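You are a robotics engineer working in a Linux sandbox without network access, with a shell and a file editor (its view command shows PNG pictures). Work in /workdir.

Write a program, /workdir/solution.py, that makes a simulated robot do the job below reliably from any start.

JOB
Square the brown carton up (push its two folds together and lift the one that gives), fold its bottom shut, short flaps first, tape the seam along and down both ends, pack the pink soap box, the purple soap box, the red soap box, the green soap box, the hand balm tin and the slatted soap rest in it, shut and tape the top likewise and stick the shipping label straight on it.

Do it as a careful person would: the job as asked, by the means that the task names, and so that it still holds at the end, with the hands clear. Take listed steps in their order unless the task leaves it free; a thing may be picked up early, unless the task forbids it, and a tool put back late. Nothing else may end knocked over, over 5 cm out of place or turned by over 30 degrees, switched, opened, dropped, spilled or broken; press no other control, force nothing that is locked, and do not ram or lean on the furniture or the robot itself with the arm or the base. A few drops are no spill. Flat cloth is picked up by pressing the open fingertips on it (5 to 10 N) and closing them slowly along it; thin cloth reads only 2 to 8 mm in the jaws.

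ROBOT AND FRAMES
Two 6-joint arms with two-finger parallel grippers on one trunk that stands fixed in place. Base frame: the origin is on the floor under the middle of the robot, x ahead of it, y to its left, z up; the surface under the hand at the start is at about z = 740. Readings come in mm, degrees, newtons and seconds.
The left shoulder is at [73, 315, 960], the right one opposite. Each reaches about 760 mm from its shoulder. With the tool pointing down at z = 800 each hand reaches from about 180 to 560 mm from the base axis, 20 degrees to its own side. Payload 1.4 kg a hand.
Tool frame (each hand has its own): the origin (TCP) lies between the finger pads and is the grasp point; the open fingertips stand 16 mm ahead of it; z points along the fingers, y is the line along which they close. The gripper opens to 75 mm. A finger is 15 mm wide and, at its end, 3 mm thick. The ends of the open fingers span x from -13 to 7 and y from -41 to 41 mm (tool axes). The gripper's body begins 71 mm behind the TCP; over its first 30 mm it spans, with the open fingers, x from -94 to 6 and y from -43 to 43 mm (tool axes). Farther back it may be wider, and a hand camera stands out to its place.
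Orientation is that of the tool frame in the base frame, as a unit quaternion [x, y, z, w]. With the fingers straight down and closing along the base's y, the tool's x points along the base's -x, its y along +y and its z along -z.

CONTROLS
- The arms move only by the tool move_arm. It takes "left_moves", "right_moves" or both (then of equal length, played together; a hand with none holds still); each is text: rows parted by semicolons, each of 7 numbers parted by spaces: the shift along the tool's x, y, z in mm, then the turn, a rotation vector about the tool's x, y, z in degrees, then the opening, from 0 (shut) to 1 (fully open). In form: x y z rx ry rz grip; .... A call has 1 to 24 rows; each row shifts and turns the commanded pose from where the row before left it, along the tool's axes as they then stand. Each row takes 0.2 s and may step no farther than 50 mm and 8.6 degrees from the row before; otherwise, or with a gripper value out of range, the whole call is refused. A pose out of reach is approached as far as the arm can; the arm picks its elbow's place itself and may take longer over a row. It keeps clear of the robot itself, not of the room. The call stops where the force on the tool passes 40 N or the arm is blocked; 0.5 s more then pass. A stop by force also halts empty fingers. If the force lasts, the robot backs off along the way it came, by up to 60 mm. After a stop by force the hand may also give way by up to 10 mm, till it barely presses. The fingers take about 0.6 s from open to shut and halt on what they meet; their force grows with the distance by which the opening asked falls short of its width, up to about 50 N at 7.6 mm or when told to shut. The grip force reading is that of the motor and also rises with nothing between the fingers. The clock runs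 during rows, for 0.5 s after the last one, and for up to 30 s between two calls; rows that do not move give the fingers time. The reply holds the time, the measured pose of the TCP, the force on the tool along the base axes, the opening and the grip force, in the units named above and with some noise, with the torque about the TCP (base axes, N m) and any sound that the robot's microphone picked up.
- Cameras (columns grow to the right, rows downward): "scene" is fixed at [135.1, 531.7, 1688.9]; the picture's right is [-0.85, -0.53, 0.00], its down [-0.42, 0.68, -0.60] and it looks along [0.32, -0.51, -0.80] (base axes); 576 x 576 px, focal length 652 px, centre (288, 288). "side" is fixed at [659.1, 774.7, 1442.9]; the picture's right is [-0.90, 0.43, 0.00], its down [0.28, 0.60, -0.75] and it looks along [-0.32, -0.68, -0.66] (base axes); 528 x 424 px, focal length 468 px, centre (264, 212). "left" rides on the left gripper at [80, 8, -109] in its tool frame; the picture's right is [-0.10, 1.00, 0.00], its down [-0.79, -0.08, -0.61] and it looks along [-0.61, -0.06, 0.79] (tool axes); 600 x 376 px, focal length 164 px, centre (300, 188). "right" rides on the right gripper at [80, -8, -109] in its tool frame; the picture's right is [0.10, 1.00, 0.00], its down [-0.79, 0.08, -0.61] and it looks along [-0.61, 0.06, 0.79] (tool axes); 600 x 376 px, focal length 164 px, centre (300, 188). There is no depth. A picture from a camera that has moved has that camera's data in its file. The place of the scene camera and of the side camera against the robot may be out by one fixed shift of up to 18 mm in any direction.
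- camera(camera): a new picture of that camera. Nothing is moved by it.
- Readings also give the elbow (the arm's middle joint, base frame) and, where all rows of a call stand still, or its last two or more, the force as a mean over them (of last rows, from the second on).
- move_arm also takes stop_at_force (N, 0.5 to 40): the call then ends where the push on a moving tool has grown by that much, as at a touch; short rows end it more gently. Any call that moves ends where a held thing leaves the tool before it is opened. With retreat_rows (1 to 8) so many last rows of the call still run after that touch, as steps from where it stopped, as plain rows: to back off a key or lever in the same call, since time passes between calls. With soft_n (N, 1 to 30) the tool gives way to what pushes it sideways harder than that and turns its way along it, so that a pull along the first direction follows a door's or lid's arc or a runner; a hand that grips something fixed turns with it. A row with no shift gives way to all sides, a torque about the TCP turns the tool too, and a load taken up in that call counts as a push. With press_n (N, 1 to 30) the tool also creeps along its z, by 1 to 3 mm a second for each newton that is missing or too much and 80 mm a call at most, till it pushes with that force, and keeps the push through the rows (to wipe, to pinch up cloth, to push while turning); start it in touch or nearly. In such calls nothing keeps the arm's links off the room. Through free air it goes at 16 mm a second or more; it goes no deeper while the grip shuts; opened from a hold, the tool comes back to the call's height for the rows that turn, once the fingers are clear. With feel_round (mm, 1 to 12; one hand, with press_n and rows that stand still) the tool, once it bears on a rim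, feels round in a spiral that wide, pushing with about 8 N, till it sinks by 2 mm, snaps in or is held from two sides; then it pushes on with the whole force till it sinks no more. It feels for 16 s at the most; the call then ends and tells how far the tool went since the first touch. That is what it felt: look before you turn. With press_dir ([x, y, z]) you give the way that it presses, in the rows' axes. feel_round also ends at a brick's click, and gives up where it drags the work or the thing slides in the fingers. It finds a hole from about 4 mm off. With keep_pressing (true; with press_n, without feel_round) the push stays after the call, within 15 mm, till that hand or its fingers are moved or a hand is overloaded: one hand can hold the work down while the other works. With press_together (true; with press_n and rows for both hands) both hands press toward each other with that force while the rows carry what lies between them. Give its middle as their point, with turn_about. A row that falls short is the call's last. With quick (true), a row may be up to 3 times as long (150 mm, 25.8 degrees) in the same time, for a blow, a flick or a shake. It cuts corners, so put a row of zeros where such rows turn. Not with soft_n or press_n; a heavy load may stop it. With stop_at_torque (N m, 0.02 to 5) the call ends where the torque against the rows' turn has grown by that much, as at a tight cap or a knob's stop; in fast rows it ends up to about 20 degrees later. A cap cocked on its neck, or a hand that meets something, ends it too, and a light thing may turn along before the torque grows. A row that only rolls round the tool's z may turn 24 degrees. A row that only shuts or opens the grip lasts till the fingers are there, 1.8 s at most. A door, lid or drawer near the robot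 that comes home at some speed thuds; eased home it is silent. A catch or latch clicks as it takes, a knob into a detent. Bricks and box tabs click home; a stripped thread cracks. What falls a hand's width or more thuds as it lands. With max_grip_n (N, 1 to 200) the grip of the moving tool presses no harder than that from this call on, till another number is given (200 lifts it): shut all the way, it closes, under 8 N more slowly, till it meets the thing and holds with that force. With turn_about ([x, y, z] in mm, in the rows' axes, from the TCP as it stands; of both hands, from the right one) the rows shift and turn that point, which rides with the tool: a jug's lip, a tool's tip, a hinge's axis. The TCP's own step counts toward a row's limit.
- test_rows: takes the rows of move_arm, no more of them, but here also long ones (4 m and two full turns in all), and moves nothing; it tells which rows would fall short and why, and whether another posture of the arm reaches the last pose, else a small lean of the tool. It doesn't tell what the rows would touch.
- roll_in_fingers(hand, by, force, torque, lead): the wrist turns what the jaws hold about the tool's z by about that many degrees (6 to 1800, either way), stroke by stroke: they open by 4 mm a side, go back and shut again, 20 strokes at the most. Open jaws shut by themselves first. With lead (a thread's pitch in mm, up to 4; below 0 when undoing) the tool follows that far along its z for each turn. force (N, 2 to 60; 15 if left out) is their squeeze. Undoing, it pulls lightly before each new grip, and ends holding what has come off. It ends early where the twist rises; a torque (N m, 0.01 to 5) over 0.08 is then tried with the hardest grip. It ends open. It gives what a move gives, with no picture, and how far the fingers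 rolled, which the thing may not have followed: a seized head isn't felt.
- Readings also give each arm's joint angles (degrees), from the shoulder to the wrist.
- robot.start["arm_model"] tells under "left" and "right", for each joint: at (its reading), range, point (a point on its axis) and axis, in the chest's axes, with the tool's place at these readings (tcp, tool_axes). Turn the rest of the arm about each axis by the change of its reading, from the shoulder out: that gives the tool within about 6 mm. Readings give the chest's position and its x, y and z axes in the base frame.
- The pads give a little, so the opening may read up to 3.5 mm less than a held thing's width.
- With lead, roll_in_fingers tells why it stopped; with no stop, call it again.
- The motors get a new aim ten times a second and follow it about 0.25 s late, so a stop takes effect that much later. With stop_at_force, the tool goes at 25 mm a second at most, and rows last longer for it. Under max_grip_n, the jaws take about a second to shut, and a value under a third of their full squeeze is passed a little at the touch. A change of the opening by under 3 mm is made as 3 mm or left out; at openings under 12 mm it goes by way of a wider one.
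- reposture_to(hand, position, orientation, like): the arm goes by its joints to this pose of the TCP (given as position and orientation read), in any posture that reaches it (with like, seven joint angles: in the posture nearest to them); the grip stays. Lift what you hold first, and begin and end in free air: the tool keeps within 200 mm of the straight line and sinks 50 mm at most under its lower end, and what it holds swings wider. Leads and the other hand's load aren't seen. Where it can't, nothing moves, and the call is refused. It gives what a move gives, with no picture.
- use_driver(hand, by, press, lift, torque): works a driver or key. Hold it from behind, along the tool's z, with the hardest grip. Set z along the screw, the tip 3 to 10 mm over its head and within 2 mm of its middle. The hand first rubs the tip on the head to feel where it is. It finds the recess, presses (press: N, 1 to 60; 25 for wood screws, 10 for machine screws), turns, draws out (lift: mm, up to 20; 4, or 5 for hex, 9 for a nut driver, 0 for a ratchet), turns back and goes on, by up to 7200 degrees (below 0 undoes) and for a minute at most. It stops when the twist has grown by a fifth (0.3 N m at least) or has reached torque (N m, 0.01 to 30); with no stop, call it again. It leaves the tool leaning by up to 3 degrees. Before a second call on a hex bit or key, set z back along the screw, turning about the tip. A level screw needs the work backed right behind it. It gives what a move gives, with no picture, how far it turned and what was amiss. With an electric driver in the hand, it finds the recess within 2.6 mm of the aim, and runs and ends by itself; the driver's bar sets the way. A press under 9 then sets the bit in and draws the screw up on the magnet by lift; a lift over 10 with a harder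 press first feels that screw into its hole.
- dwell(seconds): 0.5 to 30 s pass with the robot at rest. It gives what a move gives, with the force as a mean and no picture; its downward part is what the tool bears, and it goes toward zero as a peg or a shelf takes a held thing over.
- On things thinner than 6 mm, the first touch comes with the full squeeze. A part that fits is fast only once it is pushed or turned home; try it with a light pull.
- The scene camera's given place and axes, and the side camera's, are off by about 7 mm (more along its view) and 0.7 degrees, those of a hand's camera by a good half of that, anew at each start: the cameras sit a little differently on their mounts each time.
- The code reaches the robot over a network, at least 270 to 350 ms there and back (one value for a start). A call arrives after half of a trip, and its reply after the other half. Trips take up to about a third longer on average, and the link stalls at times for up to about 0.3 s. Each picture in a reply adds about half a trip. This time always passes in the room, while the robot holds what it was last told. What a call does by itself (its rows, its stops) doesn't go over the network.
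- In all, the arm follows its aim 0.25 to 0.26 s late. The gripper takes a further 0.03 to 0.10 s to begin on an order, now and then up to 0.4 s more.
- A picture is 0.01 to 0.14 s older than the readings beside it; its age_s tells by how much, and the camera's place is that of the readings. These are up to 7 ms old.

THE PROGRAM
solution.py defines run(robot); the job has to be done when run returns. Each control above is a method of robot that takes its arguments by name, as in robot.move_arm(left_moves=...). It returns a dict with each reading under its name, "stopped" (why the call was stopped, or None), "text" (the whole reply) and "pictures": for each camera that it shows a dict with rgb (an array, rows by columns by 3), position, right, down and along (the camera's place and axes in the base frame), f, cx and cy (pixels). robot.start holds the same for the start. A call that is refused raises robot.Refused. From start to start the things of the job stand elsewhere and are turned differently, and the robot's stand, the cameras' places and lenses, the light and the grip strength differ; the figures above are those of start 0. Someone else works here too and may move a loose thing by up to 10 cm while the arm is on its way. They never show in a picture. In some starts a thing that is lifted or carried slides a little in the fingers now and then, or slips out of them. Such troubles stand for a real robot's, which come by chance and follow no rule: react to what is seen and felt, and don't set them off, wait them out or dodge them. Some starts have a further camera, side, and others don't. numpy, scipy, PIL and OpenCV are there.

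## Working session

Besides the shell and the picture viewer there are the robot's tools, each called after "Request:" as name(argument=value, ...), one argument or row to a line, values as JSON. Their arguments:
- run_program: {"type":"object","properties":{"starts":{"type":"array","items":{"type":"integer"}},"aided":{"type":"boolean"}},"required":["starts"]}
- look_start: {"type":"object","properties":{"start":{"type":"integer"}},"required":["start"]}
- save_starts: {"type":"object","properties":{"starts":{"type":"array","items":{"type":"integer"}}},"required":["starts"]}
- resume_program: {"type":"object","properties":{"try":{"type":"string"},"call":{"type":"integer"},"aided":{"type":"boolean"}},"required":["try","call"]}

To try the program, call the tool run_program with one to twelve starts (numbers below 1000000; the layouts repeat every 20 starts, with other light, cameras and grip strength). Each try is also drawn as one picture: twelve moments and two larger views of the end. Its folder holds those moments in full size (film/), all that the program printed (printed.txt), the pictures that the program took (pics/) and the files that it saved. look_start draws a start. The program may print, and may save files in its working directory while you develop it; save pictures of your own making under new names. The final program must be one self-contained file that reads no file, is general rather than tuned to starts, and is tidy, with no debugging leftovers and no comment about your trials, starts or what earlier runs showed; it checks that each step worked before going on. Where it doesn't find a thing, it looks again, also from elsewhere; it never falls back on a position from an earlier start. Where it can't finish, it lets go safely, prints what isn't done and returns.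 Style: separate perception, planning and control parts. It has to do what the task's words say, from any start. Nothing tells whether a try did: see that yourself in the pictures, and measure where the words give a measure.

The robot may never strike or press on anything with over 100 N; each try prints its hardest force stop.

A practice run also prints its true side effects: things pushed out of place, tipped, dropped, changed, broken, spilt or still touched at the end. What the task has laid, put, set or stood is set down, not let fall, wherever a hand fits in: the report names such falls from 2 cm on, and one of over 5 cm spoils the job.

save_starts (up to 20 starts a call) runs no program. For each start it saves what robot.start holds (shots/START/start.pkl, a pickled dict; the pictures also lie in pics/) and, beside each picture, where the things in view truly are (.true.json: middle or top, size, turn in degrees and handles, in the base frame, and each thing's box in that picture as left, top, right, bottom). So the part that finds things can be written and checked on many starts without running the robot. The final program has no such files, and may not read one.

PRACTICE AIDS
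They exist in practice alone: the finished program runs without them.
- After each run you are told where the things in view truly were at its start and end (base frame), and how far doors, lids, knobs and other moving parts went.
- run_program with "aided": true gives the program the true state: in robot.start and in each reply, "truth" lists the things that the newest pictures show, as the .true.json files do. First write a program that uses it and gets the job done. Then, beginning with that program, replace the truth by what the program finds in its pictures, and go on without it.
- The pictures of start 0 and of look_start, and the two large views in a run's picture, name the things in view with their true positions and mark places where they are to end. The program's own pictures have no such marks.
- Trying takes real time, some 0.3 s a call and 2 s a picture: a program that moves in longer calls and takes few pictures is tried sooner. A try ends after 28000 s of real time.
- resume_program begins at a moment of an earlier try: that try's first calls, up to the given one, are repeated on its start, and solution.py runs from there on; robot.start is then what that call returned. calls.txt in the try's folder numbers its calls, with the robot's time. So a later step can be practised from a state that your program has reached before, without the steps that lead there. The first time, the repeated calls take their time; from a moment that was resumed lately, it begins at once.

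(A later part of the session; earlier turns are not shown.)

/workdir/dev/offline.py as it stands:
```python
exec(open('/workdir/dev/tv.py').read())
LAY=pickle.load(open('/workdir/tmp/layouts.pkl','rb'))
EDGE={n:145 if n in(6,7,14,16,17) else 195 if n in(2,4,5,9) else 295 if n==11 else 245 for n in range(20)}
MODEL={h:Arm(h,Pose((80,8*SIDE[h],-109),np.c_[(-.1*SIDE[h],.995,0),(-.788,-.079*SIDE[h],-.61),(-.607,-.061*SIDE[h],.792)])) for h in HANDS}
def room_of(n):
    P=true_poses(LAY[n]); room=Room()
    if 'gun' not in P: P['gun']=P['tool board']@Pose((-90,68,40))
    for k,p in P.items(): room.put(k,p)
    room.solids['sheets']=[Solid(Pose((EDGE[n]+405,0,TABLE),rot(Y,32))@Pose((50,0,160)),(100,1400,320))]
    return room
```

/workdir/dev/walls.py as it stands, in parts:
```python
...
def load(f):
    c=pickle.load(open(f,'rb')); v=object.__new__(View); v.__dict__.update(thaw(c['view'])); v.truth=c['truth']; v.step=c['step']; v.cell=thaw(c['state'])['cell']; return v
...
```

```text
The gun slipped out of the fingers.
return gun: a move ended early (stopped in row 7 (right hand): the force on the tool passed its limit at 41 N (the readings are from after the stop); the commanded pose is now the measured one)
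return gun: a move ended early (stopped in row 3 (right hand): the force on the tool passed its limit at 46 N (the readings are from after the stop); the commanded pose is now the measured one)
return gun: a move ended early (stopped in row 7 (right hand): the force on the tool passed its limit at 42 N (the readings are from after the stop); the commanded pose is now the measured one)
return gun: a move ended early (stopped in row 3 (right hand): the force on the tool passed its limit at 42 N (the readings are from after the stop); the commanded pose is now the measured one)

start 211: the program ran to its end; ended at 1186 s after 573 calls; force stops 0; side effects: none; picture: runs/093_start211/film.png
truly, at the start (base frame, mm): brown carton middle [448.0, 121.0, 742.0], turned -101.0 degrees; pink soap box middle [396.0, 411.0, 766.0], turned -92.0 degrees; brown carton inside top [404.0, 129.0, 823.0], turned -101.0 degrees; purple soap box middle [388.0, 321.0, 766.0], turned -94.0 degrees; red soap box middle [508.0, 401.0, 766.0], turned -96.0 degrees; green soap box middle [500.0, 311.0, 766.0], turned -98.0 degrees; hand balm tin middle [608.0, 394.0, 763.0], turned -95.0 degrees; slatted soap rest middle [616.0, 301.0, 760.0], turned -5.0 degrees; shipping label middle [589.0, -420.0, 826.0], turned -83.0 degrees; brown carton back bottom flap middle [327.0, -18.0, 751.0], turned to 0.0 degrees (shut 90.0, open 0.0); brown carton back wall middle [416.0, -36.0, 751.0], turned to 178.0 degrees (shut 90.0, open 0.0); brown carton left bottom flap middle [369.0, 168.0, 748.0], turned to 0.0 degrees (shut 90.0, open 0.0); brown carton front bottom flap middle [359.0, 139.0, 742.0], turned to 0.0 degrees (shut 90.0, open 0.0); brown carton back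 top flap middle [506.0, -54.0, 751.0], turned to 0.0 degrees (shut 90.0, open 0.0); brown carton left wall middle [454.0, 150.0, 748.0], turned to 2.0 degrees (shut 90.0, open 0.0); order board middle [504.0, 356.0, 745.0], turned -95.0 degrees
truly, at the end (base frame, mm): brown carton middle [459.0, -71.0, 792.0], turned -155.0 degrees; pink soap box middle [471.0, 21.0, 763.0], turned -66.0 degrees; brown carton inside top [424.0, 4.0, 748.0], turned -155.0 degrees; purple soap box middle [386.0, -21.0, 763.0], turned 115.0 degrees; red soap box middle [474.0, 22.0, 794.0], turned -66.0 degrees; green soap box middle [386.0, -24.0, 794.0], turned 114.0 degrees; hand balm tin middle [479.0, 24.0, 821.0], turned -67.0 degrees; slatted soap rest middle [386.0, -22.0, 819.0], turned -156.0 degrees; shipping label middle [410.0, 30.0, 846.0], turned -66.0 degrees; order board middle [504.0, 356.0, 745.0], turned -95.0 degrees; brown carton back wall middle [390.0, 78.0, 792.0], turned to 90.1 degrees (shut 90.0, open 0.0); brown carton back top flap middle [407.0, 41.0, 843.0], turned to 90.2 degrees (shut 90.0, open 0.0); red tape gun middle [545.0, -291.0, 780.0], turned 6.0 degrees; brown carton right top flap middle [360.0, -26.0, 839.0], turned to 89.9 degrees (shut 90.0, open 0.0); packing tool board middle [547.0, -363.0, 745.0], turned -83.0 degrees; brown carton right wall middle [323.0, -43.0, 792.0], turned to 89.9 degrees (shut 90.0, open 0.0)
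truly, parts that move: brown carton back bottom flap turns from 90 (shut) to 0 (open) degrees: 0 at the start, -13.5 to 90.4 on the way, 90 at the end; brown carton back wall turns from 90 (shut) to 0 (open) degrees: 178 at the start, 45 to 178 on the way, 90.1 at the end; brown carton left bottom flap turns from 90 (shut) to 0 (open) degrees: 0 at the start, 0 to 155.9 on the way, 89.7 at the end; brown carton front bottom flap turns from 90 (shut) to 0 (open) degrees: 0 at the start, -3.2 to 90.4 on the way, 90 at the end; brown carton back top flap turns from 90 (shut) to 0 (open) degrees: 0 at the start, -0.6 to 90.3 on the way, 90.2 at the end; brown carton left wall turns from 90 (shut) to 0 (open) degrees: 2 at the start, 2 to 135 on the way, 89.9 at the end; brown carton right wall turns from 90 (shut) to 0 (open) degrees: 2 at the start, 2 to 135 on the way, 89.9 at the end; brown carton right top flap turns from 90 (shut) to 0 (open) degrees: -0 at the start, -0.3 to 91.1 on the way, 89.9 at the end
tape seam: the right hand can't reach that far
pack the green soap box: a move ended early (stopped in row 3 (left hand): the held thing left the tool; the commanded pose is now the measured one)
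The green soap box slipped out of the fingers.

start 212: the program ran to its end; ended at 1162 s after 577 calls; force stops 0; side effects: none; picture: runs/093_start212/film.png
truly, at the start (base frame, mm): brown carton middle [400.0, 53.0, 742.0], turned -87.0 degrees; pink soap box middle [391.0, 263.0, 766.0], turned -11.0 degrees; brown carton inside top [355.0, 50.0, 823.0], turned -87.0 degrees; purple soap box middle [478.0, 241.0, 766.0], turned -13.0 degrees; red soap box middle [418.0, 372.0, 766.0], turned -15.0 degrees; green soap box middle [506.0, 351.0, 766.0], turned -17.0 degrees; hand balm tin middle [441.0, 470.0, 763.0], turned -14.0 degrees; slatted soap rest middle [534.0, 463.0, 760.0], turned 76.0 degrees; shipping label middle [470.0, -470.0, 826.0], turned -93.0 degrees; brown carton front bottom flap middle [308.0, 48.0, 742.0], turned to 0.0 degrees (shut 90.0, open 0.0); brown carton left bottom flap middle [311.0, 78.0, 748.0], turned to 0.0 degrees (shut 90.0, open 0.0); brown carton back bottom flap middle [317.0, -112.0, 751.0], turned to 0.0 degrees (shut 90.0, open 0.0); brown carton left wall middle [398.0, 83.0, 748.0], turned to 2.0 degrees (shut 90.0, open 0.0); brown carton back wall middle [409.0, -107.0, 751.0], turned to 178.0 degrees (shut 90.0, open 0.0); brown carton left top flap middle [485.0, 88.0, 748.0], turned to 0.0 degrees (shut 90.0, open 0.0); brown carton front top flap middle [491.0, 58.0, 742.0], turned to 0.0 degrees (shut 90.0, open 0.0)
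truly, at the end (base frame, mm): brown carton middle [437.0, -172.0, 792.0], turned -144.0 degrees; pink soap box middle [425.0, -80.0, 763.0], turned 124.0 degrees; brown carton inside top [389.0, -106.0, 748.0], turned -144.0 degrees; purple soap box middle [354.0, -140.0, 763.0], turned -55.0 degrees; red soap box middle [428.0, -80.0, 794.0], turned -56.0 degrees; green soap box middle [353.0, -139.0, 794.0], turned 124.0 degrees; hand balm tin middle [436.0, -75.0, 821.0], turned 34.0 degrees; slatted soap rest middle [355.0, -139.0, 819.0], turned -145.0 degrees; shipping label middle [406.0, -132.0, 845.0], turned -54.0 degrees; brown carton right top flap middle [332.0, -148.0, 839.0], turned to 90.0 degrees (shut 90.0, open 0.0); brown carton right wall middle [299.0, -172.0, 792.0], turned to 89.9 degrees (shut 90.0, open 0.0); brown carton front top flap middle [413.0, -139.0, 843.0], turned to 90.3 degrees (shut 90.0, open 0.0); red tape gun middle [452.0, -336.0, 780.0], turned -4.0 degrees; packing tool board middle [439.0, -407.0, 745.0], turned -93.0 degrees; order board middle [462.0, 361.0, 745.0], turned -14.0 degrees; label feeder middle [496.0, -472.0, 788.0], turned -93.0 degrees
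truly, parts that move: brown carton front bottom flap turns from 90 (shut) to 0 (open) degrees: 0 at the start, -0.4 to 90.3 on the way, 90 at the end; brown carton left bottom flap turns from 90 (shut) to 0 (open) degrees: 0 at the start, 0 to 151.5 on the way, 89.7 at the end; brown carton back bottom flap turns from 90 (shut) to 0 (open) degrees: 0 at the start, -19.2 to 90.4 on the way, 90 at the end; brown carton left wall turns from 90 (shut) to 0 (open) degrees: 2 at the start, 2 to 135 on the way, 89.9 at the end; brown carton back wall turns from 90 (shut) to 0 (open) degrees: 178 at the start, 45 to 178 on the way, 90.1 at the end; brown carton left top flap turns from 90 (shut) to 0 (open) degrees: 0 at the start, 0 to 91.2 on the way, 90 at the end; brown carton front top flap turns from 90 (shut) to 0 (open) degrees: 0 at the start, -7.4 to 90.3 on the way, 90.3 at the end; brown carton back top flap turns from 90 (shut) to 0 (open) degrees: 0 at the start, 0 to 90.3 on the way, 90.2 at the end
tape seam: the right hand can't reach that far
pack the hand balm tin: a move ended early (stopped in row 3 (left hand): the held thing left the tool; the commanded pose is now the measured one)
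The hand balm tin slipped out of the fingers.

start 215: the program ran to its end; ended at 1208 s after 583 calls; force stops 0; side effects: none; picture: runs/093_start215/film.png
truly, at the start (base frame, mm): brown carton middle [405.0, 62.0, 742.0], turned -89.0 degrees; pink soap box middle [498.0, 246.0, 766.0], turned 12.0 degrees; brown carton inside top [360.0, 62.0, 823.0], turned -89.0 degrees; purple soap box middle [587.0, 260.0, 766.0], turned 10.0 degrees; red soap box middle [480.0, 358.0, 766.0], turned 8.0 degrees; green soap box middle [569.0, 372.0, 766.0], turned 6.0 degrees; hand balm tin middle [463.0, 457.0, 763.0], turned 9.0 degrees; slatted soap rest middle [551.0, 486.0, 760.0], turned 99.0 degrees; shipping label middle [489.0, -464.0, 826.0], turned -101.0 degrees; brown carton back bottom flap middle [315.0, -98.0, 751.0], turned to 0.0 degrees (shut 90.0, open 0.0); brown carton front bottom flap middle [314.0, 62.0, 742.0], turned to 0.0 degrees (shut 90.0, open 0.0); brown carton left bottom flap middle [317.0, 92.0, 748.0], turned to 0.0 degrees (shut 90.0, open 0.0); brown carton back wall middle [406.0, -97.0, 751.0], turned to 178.0 degrees (shut 90.0, open 0.0); brown carton left wall middle [405.0, 93.0, 748.0], turned to 2.0 degrees (shut 90.0, open 0.0); brown carton back top flap middle [498.0, -97.0, 751.0], turned to 0.0 degrees (shut 90.0, open 0.0); brown carton front top flap middle [496.0, 63.0, 742.0], turned to 0.0 degrees (shut 90.0, open 0.0)
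truly, at the end (base frame, mm): brown carton middle [464.0, -35.0, 792.0], turned -152.0 degrees; pink soap box middle [464.0, 58.0, 763.0], turned 118.0 degrees; brown carton inside top [426.0, 38.0, 748.0], turned -152.0 degrees; purple soap box middle [388.0, 12.0, 763.0], turned -65.0 degrees; red soap box middle [470.0, 60.0, 794.0], turned 115.0 degrees; green soap box middle [391.0, 12.0, 794.0], turned 115.0 degrees; hand balm tin middle [481.0, 66.0, 821.0], turned 40.0 degrees; slatted soap rest middle [384.0, 10.0, 819.0], turned -154.0 degrees; shipping label middle [411.0, 66.0, 845.0], turned -63.0 degrees; red tape gun middle [475.0, -319.0, 780.0], turned -10.0 degrees; packing tool board middle [466.0, -396.0, 745.0], turned -101.0 degrees; brown carton back wall middle [388.0, 110.0, 792.0], turned to 90.1 degrees (shut 90.0, open 0.0); brown carton back top flap middle [407.0, 74.0, 843.0], turned to 90.2 degrees (shut 90.0, open 0.0); label feeder middle [514.0, -468.0, 788.0], turned -101.0 degrees; order board middle [525.0, 365.0, 745.0], turned 9.0 degrees; brown carton left top flap middle [489.0, 71.0, 839.0], turned to 89.9 degrees (shut 90.0, open 0.0)
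truly, parts that move: brown carton back bottom flap turns from 90 (shut) to 0 (open) degrees: 0 at the start, -13.2 to 90.4 on the way, 90 at the end; brown carton front bottom flap turns from 90 (shut) to 0 (open) degrees: 0 at the start, -1.9 to 90.4 on the way, 90 at the end; brown carton left bottom flap turns from 90 (shut) to 0 (open) degrees: 0 at the start, 0 to 155.2 on the way, 89.7 at the end; brown carton back wall turns from 90 (shut) to 0 (open) degrees: 178 at the start, 45 to 178 on the way, 90.1 at the end; brown carton left wall turns from 90 (shut) to 0 (open) degrees: 2 at the start, 2 to 135 on the way, 89.9 at the end; brown carton back top flap turns from 90 (shut) to 0 (open) degrees: 0 at the start, -0.4 to 90.3 on the way, 90.2 at the end; brown carton front top flap turns from 90 (shut) to 0 (open) degrees: 0 at the start, -7.4 to 90.3 on the way, 90.2 at the end; brown carton right wall turns from 90 (shut) to 0 (open) degrees: 2 at the start, 2 to 135 on the way, 89.9 at the end
pack the pink soap box: a move ended early (stopped in row 12 (left hand): the held thing left the tool; the commanded pose is now the measured one)
The pink soap box slipped out of the fingers.
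pack the slatted soap rest: the slatted soap rest has been moved

start 216: the program ran to its end; ended at 1244 s after 608 calls; force stops 0; side effects: none; picture: runs/093_start216/film.png
truly, at the start (base frame, mm): brown carton middle [315.0, 25.0, 742.0], turned -93.0 degrees; pink soap box middle [281.0, 357.0, 766.0], turned -102.0 degrees; brown carton inside top [271.0, 27.0, 823.0], turned -93.0 degrees; purple soap box middle [258.0, 270.0, 766.0], turned -104.0 degrees; red soap box middle [390.0, 328.0, 766.0], turned -106.0 degrees; green soap box middle [367.0, 241.0, 766.0], turned -108.0 degrees; hand balm tin middle [487.0, 304.0, 763.0], turned -105.0 degrees; slatted soap rest middle [478.0, 211.0, 760.0], turned -15.0 degrees; shipping label middle [374.0, -492.0, 826.0], turned -97.0 degrees; brown carton left bottom flap middle [229.0, 59.0, 748.0], turned to 0.0 degrees (shut 90.0, open 0.0); brown carton left wall middle [317.0, 55.0, 748.0], turned to 2.0 degrees (shut 90.0, open 0.0); brown carton front bottom flap middle [224.0, 29.0, 742.0], turned to 0.0 degrees (shut 90.0, open 0.0); order board middle [378.0, 284.0, 745.0], turned -105.0 degrees; brown carton back bottom flap middle [216.0, -131.0, 751.0], turned to 0.0 degrees (shut 90.0, open 0.0); brown carton back wall middle [307.0, -135.0, 751.0], turned to 178.0 degrees (shut 90.0, open 0.0); brown carton left top flap middle [404.0, 50.0, 748.0], turned to 0.0 degrees (shut 90.0, open 0.0)
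truly, at the end (base frame, mm): brown carton middle [465.0, -70.0, 792.0], turned -149.0 degrees; pink soap box middle [463.0, 25.0, 763.0], turned -60.0 degrees; purple soap box middle [391.0, -25.0, 763.0], turned 119.0 degrees; red soap box middle [466.0, 26.0, 794.0], turned -61.0 degrees; green soap box middle [390.0, -25.0, 794.0], turned 119.0 degrees; slatted soap rest middle [389.0, -27.0, 819.0], turned -152.0 degrees; shipping label middle [439.0, -27.0, 845.0], turned -61.0 degrees; red tape gun middle [356.0, -348.0, 780.0], turned -7.0 degrees; packing tool board middle [348.0, -426.0, 745.0], turned -97.0 degrees; order board middle [378.0, 284.0, 745.0], turned -105.0 degrees; label feeder middle [400.0, -495.0, 788.0], turned -97.0 degrees; brown carton right top flap middle [363.0, -36.0, 839.0], turned to 89.9 degrees (shut 90.0, open 0.0); brown carton back wall middle [382.0, 71.0, 792.0], turned to 90.1 degrees (shut 90.0, open 0.0); brown carton right wall middle [327.0, -57.0, 792.0], turned to 89.9 degrees (shut 90.0, open 0.0); brown carton back top flap middle [403.0, 36.0, 843.0], turned to 90.2 degrees (shut 90.0, open 0.0); brown carton front top flap middle [445.0, -35.0, 843.0], turned to 90.2 degrees (shut 90.0, open 0.0)
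truly, parts that move: brown carton left bottom flap turns from 90 (shut) to 0 (open) degrees: 0 at the start, 0 to 154.2 on the way, 89.7 at the end; brown carton left wall turns from 90 (shut) to 0 (open) degrees: 2 at the start, 2 to 135 on the way, 89.9 at the end; brown carton front bottom flap turns from 90 (shut) to 0 (open) degrees: 0 at the start, -3.9 to 90.4 on the way, 90 at the end; brown carton back bottom flap turns from 90 (shut) to 0 (open) degrees: 0 at the start, -9.7 to 90.4 on the way, 90 at the end; brown carton back wall turns from 90 (shut) to 0 (open) degrees: 178 at the start, 45 to 178 on the way, 90.1 at the end; brown carton left top flap turns from 90 (shut) to 0 (open) degrees: 0 at the start, 0 to 93.2 on the way, 89.9 at the end; brown carton front top flap turns from 90 (shut) to 0 (open) degrees: 0 at the start, -5.9 to 90.3 on the way, 90.2 at the end; brown carton back top flap turns from 90 (shut) to 0 (open) degrees: 0 at the start, -0.3 to 90.3 on the way, 90.2 at the end
pack the green soap box: the green soap box has been moved

start 217: the program ran to its end; ended at 1203 s after 584 calls; force stops 0; side effects: none; picture: runs/093_start217/film.png
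truly, at the start (base frame, mm): brown carton middle [288.0, 27.0, 742.0], turned -96.0 degrees; pink soap box middle [263.0, 332.0, 766.0], turned -85.0 degrees; brown carton inside top [244.0, 32.0, 823.0], turned -96.0 degrees; purple soap box middle [266.0, 242.0, 766.0], turned -87.0 degrees; red soap box middle [375.0, 336.0, 766.0], turned -89.0 degrees; green soap box middle [379.0, 246.0, 766.0], turned -91.0 degrees; hand balm tin middle [475.0, 343.0, 763.0], turned -88.0 degrees; slatted soap rest middle [495.0, 251.0, 760.0], turned 2.0 degrees; shipping label middle [399.0, -460.0, 826.0], turned -100.0 degrees; brown carton left wall middle [291.0, 57.0, 748.0], turned to 2.0 degrees (shut 90.0, open 0.0); brown carton left bottom flap middle [204.0, 67.0, 748.0], turned to 0.0 degrees (shut 90.0, open 0.0); brown carton front bottom flap middle [197.0, 37.0, 742.0], turned to 0.0 degrees (shut 90.0, open 0.0); brown carton back wall middle [271.0, -132.0, 751.0], turned to 178.0 degrees (shut 90.0, open 0.0); brown carton left top flap middle [378.0, 48.0, 748.0], turned to 0.0 degrees (shut 90.0, open 0.0); brown carton front top flap middle [379.0, 18.0, 742.0], turned to 0.0 degrees (shut 90.0, open 0.0); brown carton back bottom flap middle [180.0, -122.0, 751.0], turned to 0.0 degrees (shut 90.0, open 0.0)
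truly, at the end (base frame, mm): brown carton middle [468.0, -81.0, 792.0], turned -147.0 degrees; pink soap box middle [464.0, 14.0, 763.0], turned -59.0 degrees; purple soap box middle [389.0, -41.0, 763.0], turned 122.0 degrees; red soap box middle [463.0, 15.0, 794.0], turned -58.0 degrees; green soap box middle [387.0, -44.0, 794.0], turned 122.0 degrees; hand balm tin middle [472.0, 20.0, 821.0], turned -44.0 degrees; slatted soap rest middle [388.0, -42.0, 819.0], turned -148.0 degrees; shipping label middle [397.0, 8.0, 845.0], turned -57.0 degrees; red tape gun middle [381.0, -321.0, 780.0], turned -9.0 degrees; packing tool board middle [373.0, -393.0, 745.0], turned -100.0 degrees; label feeder middle [423.0, -464.0, 788.0], turned -100.0 degrees; order board middle [377.0, 291.0, 745.0], turned -88.0 degrees; brown carton right top flap middle [363.0, -52.0, 839.0], turned to 90.0 degrees (shut 90.0, open 0.0); brown carton right wall middle [329.0, -74.0, 792.0], turned to 89.9 degrees (shut 90.0, open 0.0); brown carton back wall middle [378.0, 56.0, 792.0], turned to 90.1 degrees (shut 90.0, open 0.0); brown carton front top flap middle [445.0, -47.0, 843.0], turned to 90.2 degrees (shut 90.0, open 0.0)
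truly, parts that move: brown carton left wall turns from 90 (shut) to 0 (open) degrees: 2 at the start, 2 to 135 on the way, 89.9 at the end; brown carton left bottom flap turns from 90 (shut) to 0 (open) degrees: 0 at the start, 0 to 156.3 on the way, 89.7 at the end; brown carton front bottom flap turns from 90 (shut) to 0 (open) degrees: 0 at the start, -1.5 to 90.4 on the way, 90 at the end; brown carton back wall turns from 90 (shut) to 0 (open) degrees: 178 at the start, 45 to 178 on the way, 90.1 at the end; brown carton left top flap turns from 90 (shut) to 0 (open) degrees: 0 at the start, 0 to 91.8 on the way, 90 at the end; brown carton front top flap turns from 90 (shut) to 0 (open) degrees: 0 at the start, -2.8 to 90.3 on the way, 90.2 at the end; brown carton back bottom flap turns from 90 (shut) to 0 (open) degrees: 0 at the start, -14.5 to 90.4 on the way, 90 at the end; brown carton back top flap turns from 90 (shut) to 0 (open) degrees: 0 at the start, -0.5 to 90.3 on the way, 90.3 at the end

start 219: the program ran to its end; ended at 1227 s after 574 calls; force stops 0; side effects: none; picture: runs/093_start219/film.png
truly, at the start (base frame, mm): brown carton middle [389.0, 21.0, 742.0], turned -82.0 degrees; pink soap box middle [371.0, 317.0, 766.0], turned -79.0 degrees; brown carton inside top [345.0, 14.0, 823.0], turned -82.0 degrees; purple soap box middle [383.0, 228.0, 766.0], turned -81.0 degrees; red soap box middle [483.0, 332.0, 766.0], turned -83.0 degrees; green soap box middle [495.0, 243.0, 766.0], turned -85.0 degrees; hand balm tin middle [582.0, 347.0, 763.0], turned -82.0 degrees; slatted soap rest middle [610.0, 258.0, 760.0], turned 8.0 degrees; shipping label middle [496.0, -463.0, 826.0], turned -95.0 degrees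; brown carton left bottom flap middle [298.0, 38.0, 748.0], turned to 0.0 degrees (shut 90.0, open 0.0); brown carton front bottom flap middle [299.0, 8.0, 742.0], turned to 0.0 degrees (shut 90.0, open 0.0); brown carton back bottom flap middle [321.0, -151.0, 751.0], turned to 0.0 degrees (shut 90.0, open 0.0); brown carton left wall middle [385.0, 51.0, 748.0], turned to 2.0 degrees (shut 90.0, open 0.0); brown carton back wall middle [412.0, -137.0, 751.0], turned to 178.0 degrees (shut 90.0, open 0.0); order board middle [489.0, 287.0, 745.0], turned -82.0 degrees; brown carton left top flap middle [471.0, 63.0, 748.0], turned to 0.0 degrees (shut 90.0, open 0.0)
truly, at the end (base frame, mm): brown carton middle [520.0, -64.0, 792.0], turned -108.0 degrees; pink soap box middle [453.0, 6.0, 763.0], turned -20.0 degrees; purple soap box middle [433.0, -84.0, 763.0], turned 160.0 degrees; red soap box middle [455.0, 4.0, 794.0], turned -20.0 degrees; green soap box middle [430.0, -89.0, 794.0], turned 161.0 degrees; hand balm tin middle [459.0, 16.0, 821.0], turned -6.0 degrees; slatted soap rest middle [431.0, -79.0, 819.0], turned -107.0 degrees; shipping label middle [496.0, -463.0, 826.0], turned -95.0 degrees; red tape gun middle [468.0, -323.0, 780.0], turned -4.0 degrees; packing tool board middle [466.0, -399.0, 745.0], turned -95.0 degrees; brown carton right wall middle [407.0, -145.0, 792.0], turned to 89.9 degrees (shut 90.0, open 0.0); brown carton right top flap middle [420.0, -106.0, 839.0], turned to 90.0 degrees (shut 90.0, open 0.0); order board middle [489.0, 287.0, 745.0], turned -82.0 degrees; label feeder middle [522.0, -465.0, 788.0], turned -95.0 degrees; brown carton back top flap middle [403.0, -26.0, 843.0], turned to 90.3 degrees (shut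 90.0, open 0.0); brown carton front top flap middle [481.0, -51.0, 843.0], turned to 90.3 degrees (shut 90.0, open 0.0)
truly, parts that move: brown carton left bottom flap turns from 90 (shut) to 0 (open) degrees: 0 at the start, 0 to 154.6 on the way, 89.7 at the end; brown carton front bottom flap turns from 90 (shut) to 0 (open) degrees: 0 at the start, -2.3 to 90.3 on the way, 90 at the end; brown carton back bottom flap turns from 90 (shut) to 0 (open) degrees: 0 at the start, -20.3 to 90.4 on the way, 90 at the end; brown carton left wall turns from 90 (shut) to 0 (open) degrees: 2 at the start, 2 to 135 on the way, 89.9 at the end; brown carton back wall turns from 90 (shut) to 0 (open) degrees: 178 at the start, 45 to 178 on the way, 90.1 at the end; brown carton left top flap turns from 90 (shut) to 0 (open) degrees: 0 at the start, 0 to 90 on the way, 90 at the end; brown carton front top flap turns from 90 (shut) to 0 (open) degrees: 0 at the start, -4.7 to 90.3 on the way, 90.3 at the end; brown carton back top flap turns from 90 (shut) to 0 (open) degrees: 0 at the start, -0.3 to 90.3 on the way, 90.3 at the end
pack the red soap box: the red soap box has been moved
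turn to label: the left hand can't reach that far
turn to label: the left hand can't reach that far
turn to label: the left hand can't reach that far
turn to label: the left hand can't reach that far
turn to label: the left hand can't reach that far
```

```bash
cd /workdir; ./lg 93 219 "== 19" | grep -v "TRUE  " | cut -c1-170 | grep -v "^ \[[0-9]*\] \[" | head -60; ./lg 93 210 "== 23" | grep -v "^ standing\|TRUE  " | cut -c1-220; for s in 211 212; do ./lg 93 $s "== 8" | grep -v "TRUE  " | cut -c1-220 | grep -B6 -A3 '!!' | head -14; done
```

```text
#### 093_start219
== 19 hold_and_fold_over [403] t=850.9 real 1067
 standing (412,38,-23.6) flaps [-0 2 -5 1] sh 91.9 sure 0.90
 flaps 91 [-6.5 8.9 2.4] [-1.7 1 1.1]
 standing (411,40,-23.6) flaps [-1 30 80 87] sh 92.6 sure 0.88
== 20 turn_to_tape [433] t=907.4 real 1150
 taping place (430,-40,55.0)
 standing (412,39,-23.9) flaps [-1 30 80 81] sh 91.5 sure 0.91
 standing (444,-41,55.9) flaps [15 25 84 74] sh 90.4 sure 0.91
== 21 fold_long_flaps [450] t=944.8 real 1209
 standing (445,-41,55.7) flaps [15 25 84 74] sh 89.9 sure 0.91
 flaps 94 [-13.4 6.4 -2.4] [0.5 0.5 3.4]
 standing (445,-40,56.1) flaps [51 51 86 86] sh 90.4 sure 0.92
== 22 tape_seam [468] t=981.1 real 1254
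 gun (322,-343,-94.0) z40 up1 sure 0.78 
 standing (444,-41,56.4) flaps [53 50 90 83] sh 91.2 sure 0.95
 [478] seen [-3.8 -154 38 ] sure 0.50 roller [0.9 -152.7 39.4] F [-1.4 1.8 -4.4] w21.9
 holds at [3.5 66.2 -6.4]
 TEXT[499] ['heard: snap']
 tight from right carton 0 bring_gun
 gun (322,-341,-93.7) z40 up1 sure 0.78 
 standing (444,-39,56.1) flaps [88 86 90 85] sh 91.1 sure 0.89
 tape [37 38 39 39 41 41 41 40 41 42 43 42 42]
== 23 return_gun [515] t=1090.2 real 1443
 gun (322,-340,-94.0) z40 up1 sure 0.70 
 gun (372,-332,-3.3) z40 up1 sure 0.75 
== 24 turn_to_label [529] t=1121.0 real 1477
 label plan 160 [-1, 25, 0] 0.81
 standing (445,-40,56.1) flaps [89 85 90 83] sh 90.6 sure 0.91
 TEXT[536] ['left hand out of reach, approached as far as the arm can: row 4 (row 4: the arm would meet the other arm; short by 12.0 mm and 0.0 degrees)', 'the right fore
!! [536] Trouble("the left hand can't reach that far") ['turn_to_label:2449']
 TEXT[537] ['the right forearm leant on something, up to 8 N']
 TEXT[538] ['left hand out of reach, approached as far as the arm can: row 1 (row 1: the arm would meet the other arm; short by 16.0 mm and 0.0 degrees)', 'the left forea
 TEXT[539] ['the left forearm leant on something, up to 8 N']
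 TEXT[540] ['the left forearm leant on something, up to 7 N']
 astray left 16
 astray right 17
 standing (405,-55,72.0) flaps [87 89 90 90] sh 89.6 sure 0.41
 standing (439,-38,91.2) flaps [88 92 90 72] sh 90.8 sure 0.20
 standing (441,-36,162.0) flaps [87 86 83 81] sh 90.2 sure 0.96
 label plan 140 [1, 25, 0] 0.67
 TEXT[549] ['left hand out of reach, approached as far as the arm can: row 4 (row 4: the arm would meet the other arm; short by 15.0 mm and 1.0 degrees)']
!! [549] Trouble("the left hand can't reach that far") ['turn_to_label:2443', 'travel:1658', 'go:1566']
 standing (441,-36,161.9) flaps [87 86 83 83] sh 90.1 sure 0.95
 standing (440,-38,91.4) flaps [88 89 90 77] sh 90.7 sure 0.20
 standing (441,-36,161.9) flaps [87 86 83 82] sh 90.2 sure 0.96
 label plan 140 [1, 25, 0] 0.67
 TEXT[556] ['left hand out of reach, approached as far as the arm can: row 4 (row 4: the arm would meet the other arm; short by 28.0 mm and 3.0 degrees)']
!! [556] Trouble("the left hand can't reach that far") ['turn_to_label:2443', 'travel:1658', 'go:1566']
 standing (441,-36,162.0) flaps [87 86 92 90] sh 90.2 sure 0.97
 standing (439,-40,92.0) flaps [88 92 90 77] sh 90.8 sure 0.22
 standing (441,-36,161.9) flaps [88 86 83 82] sh 90.1 sure 0.96
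 label plan 140 [1, 25, 0] 0.67
 TEXT[563] ['left hand out of reach, approached as far as the arm can: row 7 (row 7: the arm would meet the other arm; short by 14.0 mm and 1.0 degrees)', 'the left forea
!! [563] Trouble("the left hand can't reach that far") ['turn_to_label:2443', 'travel:1658', 'go:1566']
 TEXT[565] ['left hand out of reach, approached as far as the arm can: row 1 (row 1: the arm would meet the other arm; short by 14.0 mm and 0.0 degrees)']
 standing (441,-36,161.9) flaps [87 87 83 90] sh 90.2 sure 0.96
 standing (439,-38,91.6) flaps [90 93 90 82] sh 91.0 sure 0.22
 standing (441,-36,161.9) flaps [88 86 83 81] sh 90.2 sure 0.97
 label plan 140 [1, 25, 0] 0.67
#### 093_start210
== 23 return_gun [529] t=1087.5 real 1464
 gun (371,-345,-91.2) z40 up1 sure 0.69 
 astray right 69
 TEXT[539] ['stopped in row 6 (right hand): the held thing left the tool; the commanded pose is now the measured one']
!! [539] Trouble('a move ended early (stopped in row 6 (right hand): the held thing left the tool; the commanded pose is now the measured one)') ['return_gun:2156', 'lay_gun:2138', 'go:1566']
 gun (433,-322,-90.1) z40 up1 sure 0.11 
 gun (410,-280,-64.0) z40 up1 sure 0.78 
 gun (408,-280,-63.1) z40 up1 sure 0.71 
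 TEXT[558] ['stopped in row 7 (right hand): the force on the tool passed its limit at 41 N (the readings are from after the stop); the commanded pose is now the measured one']
!! [558] Trouble('a move ended early (stopped in row 7 (right hand): the force on the tool passed its limit at 41 N (the readings are from after the stop); the commanded pose is n ['return_gun:2156', 'lay_gun:2138', 'go:
 tight from right feeder 9 bring_gun
 gun (404,-279,-62.3) z40 up1 sure 0.71 
 gun (404,-281,-62.2) z40 up1 sure 0.73 
 gun (404,-279,-62.2) z40 up1 sure 0.71 
 TEXT[581] ['stopped in row 3 (right hand): the force on the tool passed its limit at 46 N (the readings are from after the stop); the commanded pose is now the measured one']
!! [581] Trouble('a move ended early (stopped in row 3 (right hand): the force on the tool passed its limit at 46 N (the readings are from after the stop); the commanded pose is n ['return_gun:2156', 'lay_gun:2139', 'go:
 gun (404,-280,-61.4) z40 up1 sure 0.71 
 gun (405,-278,-62.3) z40 up1 sure 0.70 
 gun (406,-276,-62.3) z40 up1 sure 0.72 
 TEXT[603] ['stopped in row 7 (right hand): the force on the tool passed its limit at 42 N (the readings are from after the stop); the commanded pose is now the measured one']
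!! [603] Trouble('a move ended early (stopped in row 7 (right hand): the force on the tool passed its limit at 42 N (the readings are from after the stop); the commanded pose is n ['return_gun:2156', 'lay_gun:2138', 'go:
 gun (398,-276,-61.6) z40 up1 sure 0.72 
 gun (398,-277,-61.4) z40 up1 sure 0.71 
 gun (396,-277,-60.6) z40 up1 sure 0.72 
 TEXT[626] ['stopped in row 3 (right hand): the force on the tool passed its limit at 42 N (the readings are from after the stop); the commanded pose is now the measured one']
!! [626] Trouble('a move ended early (stopped in row 3 (right hand): the force on the tool passed its limit at 42 N (the readings are from after the stop); the commanded pose is n ['return_gun:2156', 'lay_gun:2139', 'go:
!! GAVE UP
 gun (396,-279,-59.8) z40 up1 sure 0.69 
 gun (396,-278,-59.7) z40 up1 sure 0.75 
 TEXT[642] ['stopped in row 7 (right hand): the force on the tool passed its limit at 44 N (the readings are from after the stop); the commanded pose is now the measured one']
!! [642] Trouble('a move ended early (stopped in row 7 (right hand): the force on the tool passed its limit at 44 N (the readings are from after the stop); the commanded pose is now the measured one)') ['clear_up:2566', 
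 [199] [115 -43 50 -5 -1.5] roller [2.2 116.9 -41.8] F [1.2 2.2 -1.1] w21.8
 TEXT[200] ['heard: snap']
 [200] [115 -45 36 -4 0] roller [5.8 118.7 -39.8] F [-0.7 6 -6.7] w21.8
 [201] [150 -43 25 0 0] roller [0.8 149.3 -35.7] F [-0.3 -0.7 -6.5] w21.8
 tight from right carton -1 bring_gun
 TEXT[204] ["right hand out of reach, approached as far as the arm can: row 18 (row 18: the arm would meet the robot's body; short by 26.0 mm and 3.0 degrees)"]
!! [204] Trouble("the right hand can't reach that far") ['tape_seam:2287', 'run_tape:2281', 'lay_gun:2137', 'bring_gun:2132', 'travel:1658', 'go:1566']
 astray right 56
 gun (415,-332,-93.8) z40 up1 sure 0.86 
 gun (416,-329,-94.8) z40 up1 sure 0.68 
--
 standing (369,11,-29.7) flaps [1 -2 -1 0] sh 88.4 sure 0.67
 red soap box (340,-30,60.1) z39 up1 sure 1.00 
== 16 pack the green soap box [332] t=693.7 real 906
 [201] [115 -43 50 -5 -1.5] roller [0.1 123 -42.1] F [-0.8 5.9 -2.6] w21.8
 TEXT[202] ['heard: snap']
 [202] [115 -45 36 -4 0] roller [5.3 124.3 -40 ] F [-0.8 7.7 -5.4] w21.8
 [203] [150 -43 25 0 0] roller [-2.2 150.9 -34.2] F [2.9 -0.2 -2.7] w21.8
 tight from right carton -1 bring_gun
 TEXT[206] ["right hand out of reach, approached as far as the arm can: row 23 (row 23: the arm can't take that pose from this posture; short by 7.0 mm and 2.0 degrees)"]
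!! [206] Trouble("the right hand can't reach that far") ['tape_seam:2287', 'run_tape:2281', 'lay_gun:2137', 'bring_gun:2132', 'travel:1658', 'go:1566']
 astray right 32
 gun (297,-356,-92.9) z40 up1 sure 0.79 
 gun (298,-356,-94.1) z40 up1 sure 0.59 
--
 standing (373,43,-23.8) flaps [-0 1 -4 0] sh 91.9 sure 0.69
 green soap box (390,87,66.3) z39 up1 sure 1.00 
== 17 pack the hand balm tin [352] t=708.2 real 919
```

```bash
cd /workdir; python3 dev/rec.py 93_210 529 545 r; sed -n '/def labelling/,/^def \|^    def /p' src/g_poses.py; sed -n '/^def beside_wall/,/^$/p;/^def label_spot/,/^$/p;/^def with_gun/,/^$/p' src/g_poses.py; sed -n '/^class Planner/,/def look_pose/p' src/g_poses.py; grep -h "label plan" runs/09[013]*/log.txt | sort | uniq -c; grep -n "GUN_BALLS =" -A2 src/*.py; ls runs/093_start210/film
```

```text
529 r t1087.5 [386.5 -73.3 270.3] aim+ [-0.4  0.7  0.7] F [-0.4  0.  -1.3] w 0.0 
530 r t1093.2 [ 386.2 -327.8  148.5] aim+ [ 1.  -2.  -0.1] F [-2.5  1.3 -0.4] w 64.8 
531 r t1094.9 [ 369.8 -366.2  130.2] aim+ [ 0.7 -2.  -0.2] F [ 0.5 -0.8 -0.9] w 64.8 
533 r t1097.1 [ 370.6 -363.6   66.3] aim+ [ 0.1 -1.  -1.3] F [0.6 0.1 0.2] w 64.8 
534 r t1099.9 [ 369.6 -364.8   18.9] aim+ [ 1.4 -0.8 -0.2] F [0.  0.1 0.3] w 64.8 
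535 r t1101.3 [ 369.5 -365.1   18.7] aim+ [ 1.5 -0.6 -0. ] F [ 2.5 -0.3  1.1] w 21.8 
536 r t1104.2 [ 369.6 -366.6  184.1] aim+ [ 3.6 -2.9  1.5] F [-0.9  1.2 -5.5] w 21.6 
537 r t1109.1 [ 393.8 -374.1  198.8] aim+ [ 45.6  22.3 -12.1] F [-9.5 -4.8  4.5] w 29.5 
538 r t1110.4 [ 420.3 -353.1  190.1] aim+ [19.1  1.4 -3.5] F [-12.3  -5.2   7. ] w 32.9 
539 r t1112.9 [ 492.1 -301.1   62.2] aim+ [-51.2 -50.8 -25.8] F [ 0.  -0.9  0.2] w 0.0 stopped in row 6 (right hand): the held 
540 r t1114.2 [ 492. -301.   62.] aim+ [ 0.1 -0.1  0.2] F [ 0.4  0.  -0.1] w 30.0 
541 r t1115.2 [ 492. -301.   62.] aim+ [ 0.1 -0.1  0.2] F [ 1.2 -0.7  0.6] w 30.0 
542 r t1117.1 [ 482.1 -311.5  149.1] aim+ [0.  0.1 1.3] F [-3.   0.6 -0.6] w 30.0 
543 r t1120.5 [ 482.3 -311.5  149.5] aim+ [-0.2  0.1  0.9] F [ 0.2  0.8 -0.3] w 30.0 
544 r t1123.8 [ 290.7 -347.9  268.7] aim+ [-0.9 -2.1  1.3] F [ 1.6 -0.1  1.1] w 30.0 
545 r t1126.3 [ 430.9 -316.1  146.2] aim+ [0.6 1.4 0.3] F [-1.8 -0.4  0.4] w 0.0 
    def labelling(self, carton, yaws=range(120, 161, 5)):
        """To which of the yaws the carton is to be turned, on which side of the seam the label goes, and the pinch's tilt and skew."""
        def moves(option):
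            yaw, side, tilt, skew = option
            turned = carton.at(upright(carton.place.p, yaw))
            spot = label_spot(turned, side)
            for label, depth in ((self.room.poses["feeder"], 11), (self.room.poses["feeder"], -25), (spot, 11),
                                 (spot.shifted(50 * Z), -70)):
                yield "right", label_pinch(label, tilt, skew, depth), 20
            yield "left", on_label(spot, 35, 0, 0), 0
            for hand in HANDS:
                yield hand, beside_wall(turned, hand, 10, turned.top - 25), 0

        options = itertools.product(yaws, (-1, 1), (25, 30, 35), (0, 8, 16))
        return self.best(options, moves, but=("carton", "feeder"),
                         cost=lambda o: abs(o[0] - carton.place.yaw) / 300 + (o[2] - 25) / 100 + o[3] / 100)


def sidestep(flat):
def with_gun(gun, hold, push=(0, 0, 0)):
    """What the right hand aims at to hold the gun in this pose, with the roller pushing."""
    return under_load("right", gun @ hold, (GUN_WEIGHT * Z, gun.apply(GUN_MASS_CENTRE)), (vec(*push), gun.apply(ROLLER)))

def beside_wall(carton, hand, gap, height):
    """The shut fingers at this hand's long wall, where a push turns the carton to the left."""
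    point = carton.place(SIDE[hand] * (HALF_WIDTH + 12 + gap), 30 + 50 * SIDE[hand], height)
    return tip_pose(point, rot(Z, heading(point - arm_base(hand))) @ rot(Y, -18) @ DOWN, PUSH_TIP)

def label_spot(carton, side):
    """The label's place on top of the carton: along the seam, its free end toward the right hand."""
    return carton.place @ upright((30 * side, 0, carton.top), -90)

class Planner:
    """Picks places and holds that leave the joints and the other things the most room.
    A move is (hand, pose, opening) and maybe the balls of what the hand holds."""

    def __init__(self, arms, room):
        self.arms, self.room = arms, room

    def ease(self, moves, obstacles, floor=-np.inf, sweep=()):
        """1 where there is ample room for all moves and for the balls of sweep, below 0 where there is none."""
        worst = min(1.0, obstacles.gap(sweep) / 15) if len(sweep) else 1.0
        for hand, pose, opening, *held in moves:
            if worst <= floor:
                break
            worst = min(worst, self.arms[hand].margin(pose) / 12)
            if worst > floor:
                worst = min(worst, obstacles.gap(np.vstack([arm_balls(hand, pose, opening), placed(pose, held)])) / 20)
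        return worst

    def best(self, options, moves, but=("carton",), cost=lambda option: 0.0, sweep=lambda option: ()):
        """The option whose ease is greatest once its cost is taken off, and that ease."""
        obstacles = self.room.obstacles("table", *but)
        chosen, merit = None, -np.inf
        for option in sorted(options, key=cost):
            if 1 - cost(option) <= merit:
                break
            rating = self.ease(moves(option), obstacles, merit + cost(option), sweep(option)) - cost(option)
            if rating > merit:
                chosen, merit = option, rating
        return chosen, merit + cost(chosen)

    def place(self, usual, span, turns, moves, sweep, step=15.0):
        """The easiest place near the usual one."""
        line = np.arange(-span, span + 0.1, step)
        options = [upright(usual.p + (x, y, 0), usual.yaw + turn) for x in line for y in line for turn in turns]
        return self.best(options, moves, sweep=sweep, cost=lambda place: apart(place, usual) / 400)[0]

    def look_pose(self, hand, target, distance, elevation, other_arm, bearing=45.0, roll=0.0):
      1    label plan 120 [-1, 25, 0] 0.06
      1    label plan 120 [-1, 25, 0] 0.57
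      1    label plan 120 [-1, 25, 0] 0.64
      1    label plan 120 [-1, 25, 0] 0.67
      7    label plan 120 [-1, 30, 0] 0.67
      1    label plan 120 [-1, 30, 8] 0.63
      3    label plan 120 [-1, 35, 0] 0.67
      1    label plan 120 [1, 30, 0] 0.64
      1    label plan 120 [1, 30, 0] 0.69
      1    label plan 125 [-1, 25, 0] 0.64
      1    label plan 125 [-1, 25, 0] 0.67
      1    label plan 125 [-1, 25, 8] 0.64
      1    label plan 125 [-1, 30, 0] 0.64
      1    label plan 125 [-1, 35, 0] 0.89
      1    label plan 125 [-1, 35, 8] 0.88
      1    label plan 130 [-1, 25, 0] 0.67
      1    label plan 130 [-1, 30, 0] 0.53
      1    label plan 130 [-1, 30, 0] 0.66
      1    label plan 130 [1, 25, 16] 0.74
      1    label plan 135 [-1, 25, 0] 0.66
      4    label plan 140 [1, 25, 0] 0.67
      1    label plan 160 [-1, 25, 0] 0.81
src/g_poses.py:138:GUN_BALLS = np.array([(-45, 0, 0, 18), (-15, 0, 0, 18), (232, -31, 0, 30), (205, -15, 0, 34), (130, 25, 0, 36)]
src/g_poses.py-139-                     + [(*(ROLL[:2] + 34 * vec(cos(a), sin(a))), z, 20) for a in range(0, 360, 45) for z in (-9, 9)], float)
src/g_poses.py-140-
00_0s.png
01_47s.png
02_105s.png
03_154s.png
04_215s.png
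05_333s.png
06_465s.png
07_711s.png
08_833s.png
09_977s.png
10_1204s.png
11_1348s.png
```

```bash
cd /workdir; grep -H "out of reach\|leant\|astray" runs/09[013]*/log.txt | grep -v "start219\|start210" | sed 's/runs.//;s/.log.txt//;s/approached as far as the arm can//' | cut -c1-210; python3 - <<'E'
import pickle
for s,n in ((211,204),(212,206)):
    f=open(f'runs/093_start{s}/rec.pkl','rb')
    while 1:
        r=pickle.load(f)
        if n-2<=r['n']<=n+2: print(s,r['n'],r['right_position'],r['right_joint angles'],r['right_elbow'],r['aim']['right'][0].round())
        if r['n']>n+2: break
E
grep -n "GUN_MASS_CENTRE\|^JOINT_LOW\|^JOINT_HIGH" src/*.py | head -4; sed -n '/^def arm_balls/,/^$/p;/    def margin/,/^$/p' src/b_arm.py; ./lg 93 212 "== 19" | grep "^==\|standing\|plan\|place" | cut -c1-90 | head -22
```

```text
090_start100:   astray right 21
090_start100:   astray right 25
090_start109:   astray right 56
090_start109:   TEXT[198] ['right hand out of reach, : row 1 (row 1: joint 3 at its end (1 is at the shoulder); short by 20.0 mm and 4.0 degrees)']
090_start109:   TEXT[200] ['right hand out of reach, : row 3 (row 3: joint 3 at its end (1 is at the shoulder); short by 34.0 mm and 6.0 degrees)']
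090_start109:   TEXT[202] ['right hand out of reach, : row 1 (row 1: joint 3 at its end (1 is at the shoulder); short by 12.0 mm and 2.0 degrees)']
090_start109:   TEXT[204] ['right hand out of reach, : row 1 (row 1: joint 3, 4 at its end (1 is at the shoulder); short by 12.0 mm and 2.0 degrees)']
090_start109:   TEXT[206] ['right hand out of reach, : row 1 (row 1: joint 3, 4 at its end (1 is at the shoulder); short by 30.0 mm and 5.0 degrees)']
090_start109:   TEXT[208] ['right hand out of reach, : row 2 (row 2: joint 3, 4 at its end (1 is at the shoulder); short by 10.0 mm and 2.0 degrees)']
090_start114:   astray right 17
090_start114:   astray right 19
090_start114:   astray left 17
090_start117:   astray right 23
090_start117:   TEXT[589] ['right hand out of reach, : row 1 (row 1: the arm is stretched; short by 7.0 mm and 3.0 degrees)']
090_start117:   astray right 27
090_start119:   TEXT[455] ["right hand out of reach, : row 1 (row 1: the arm can't take that pose from this posture; short by 0.0 mm and 3.0 degrees)"]
090_start119:   astray right 25
090_start119:   TEXT[641] ["left hand out of reach, : row 9 (row 9: the arm can't take that pose from this posture; short by 33.0 mm and 5.0 degrees)"]
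090_start119:   TEXT[651] ["left hand out of reach, : row 5 (row 5: the arm can't take that pose from this posture; short by 30.0 mm and 2.0 degrees)"]
090_start119:   astray left 41
090_start119:   TEXT[652] ["left hand out of reach, : row 1 (row 1: the arm can't take that pose from this posture; short by 30.0 mm and 4.0 degrees)"]
093_start204:   astray left 21
093_start211:   TEXT[204] ["right hand out of reach, : row 18 (row 18: the arm would meet the robot's body; short by 26.0 mm and 3.0 degrees)"]
093_start211:   astray right 56
093_start212:   astray right 14
093_start212:   TEXT[206] ["right hand out of reach, : row 23 (row 23: the arm can't take that pose from this posture; short by 7.0 mm and 2.0 degrees)"]
093_start212:   astray right 32
093_start212:   TEXT[513] ["right hand out of reach, : row 1 (row 1: the arm can't take that pose from this posture; short by 0.0 mm and 3.0 degrees)"]
093_start212:   astray right 25
093_start212:   astray left 20
093_start216:   astray left 31
211 202 [245.2, 62.7, 1086.0] [69.3, -19.5, 0.0, 132.8, -13.1, 99.3, -24.7] [36.1, -363.9, 1209.0] [ 248.   65. 1107.]
211 203 [245.3, 62.7, 1086.3] [69.3, -19.5, 0.0, 132.8, -13.0, 99.3, -24.7] [36.1, -363.9, 1209.0] [ 248.   65. 1107.]
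211 204 [137.7, -8.8, 1482.4] [79.7, -26.1, 0.0, 84.6, -0.7, 86.5, -51.7] [43.0, -395.0, 1196.9] [ 217.   17. 1444.]
211 205 [477.8, -100.7, 1155.1] [33.0, 3.8, 0.0, 81.5, 40.1, 96.6, -69.7] [91.1, -279.8, 1223.2] [ 471. -118. 1134.]
211 206 [440.8, -340.5, 960.9] [4.6, 21.9, 0.0, 84.9, 70.1, 99.8, -81.5] [178.1, -289.9, 1205.0] [ 415. -385.  956.]
212 204 [249.6, 49.0, 1085.4] [68.6, -21.0, 0.0, 131.0, -6.6, 101.4, -22.7] [32.9, -369.1, 1207.0] [ 254.   54. 1103.]
212 205 [249.6, 49.0, 1085.5] [68.6, -21.0, 0.0, 131.0, -6.6, 101.4, -22.7] [33.0, -369.0, 1206.0] [ 254.   54. 1103.]
212 206 [163.3, -177.8, 1452.9] [-14.9, -50.9, 0.0, 109.0, -40.5, 42.6, 48.0] [-119.0, -253.0, 1125.9] [ 156. -159. 1445.]
212 207 [421.8, -352.7, 1087.3] [-5.1, -19.8, 0.0, 115.1, 27.3, 87.4, -39.0] [-9.0, -293.9, 1208.1] [ 418. -356. 1081.]
212 208 [314.2, -389.0, 960.3] [0.4, -3.7, 0.0, 117.3, 64.4, 107.1, -82.7] [63.1, -299.8, 1223.0] [ 297. -407.  956.]
src/b_arm.py:11:JOINT_LOW = vec(-140, -88, 30, -86, -88, -118)
src/b_arm.py:12:JOINT_HIGH = vec(140, 118, 175, 86, 88, 118)
src/c_things.py:172:GUN_HALF, GUN_WEIGHT, GUN_MASS_CENTRE = 29.0, 4.8, vec(124, 10, 0)
src/g_poses.py:144:    return under_load("right", gun @ hold, (GUN_WEIGHT * Z, gun.apply(GUN_MASS_CENTRE)), (vec(*push), gun.apply(ROLLER)))
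    def margin(self, pose):
        """Degrees left to the nearest joint stop; below zero where the pose is out of reach."""
        q = self.joints(pose, STRAIGHT)
        return min((q - JOINT_LOW).min(), (JOINT_HIGH - q).min())

def arm_balls(hand, pose, opening):
    """Balls in the base frame that cover the hand, the wrist and the forearm."""
    _, points, axes = arm_chain(hand, joints_for(hand, pose))
    wrist = [(*(points[4] + 54 * axes[4]), 33), (*points[3], 48), (*points[2], 55)]
    fore = [(*(points[2] + (points[3] - points[2]) * part), 42) for part in (0.25, 0.5, 0.75)]
    return np.vstack([placed(pose, hand_balls(round(opening))), wrist, fore])

== 19 hold_and_fold_over [408] t=816.3 real 1035
 standing (373,44,-24.0) flaps [-0 2 -6 1] sh 92.3 sure 0.86
 standing (374,47,-22.9) flaps [-1 30 80 87] sh 92.2 sure 0.96
== 20 turn_to_tape [438] t=870.4 real 1117
 taping place (385,-100,65.0)
 standing (375,46,-23.5) flaps [-1 31 79 79] sh 92.4 sure 0.85
 standing (389,-100,65.1) flaps [14 25 82 82] sh 90.5 sure 0.86
== 21 fold_long_flaps [455] t=905.6 real 1172
 standing (389,-101,64.7) flaps [14 24 82 82] sh 90.2 sure 0.84
 standing (389,-104,65.0) flaps [52 54 86 86] sh 90.3 sure 0.88
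== 22 tape_seam [473] t=939.1 real 1218
 standing (388,-107,64.8) flaps [54 50 87 86] sh 91.7 sure 0.97
 standing (389,-104,64.8) flaps [86 84 90 85] sh 91.0 sure 0.82
== 23 return_gun [521] t=1045.0 real 1412
== 24 turn_to_label [534] t=1072.7 real 1446
 label plan 130 [-1, 30, 0] 0.53
 standing (389,-104,64.9) flaps [86 81 90 84] sh 90.4 sure 0.82
 standing (387,-109,126.7) flaps [83 83 88 80] sh 89.4 sure 0.85
== 25 stick_label [546] t=1092.2 real 1470
 standing (386,-109,126.9) flaps [82 87 77 83] sh 90.0 sure 0.48
 standing (389,-108,126.9) flaps [84 77 89 80] sh 89.6 sure 0.82
== END [577] t=1162.2 real 1562
```

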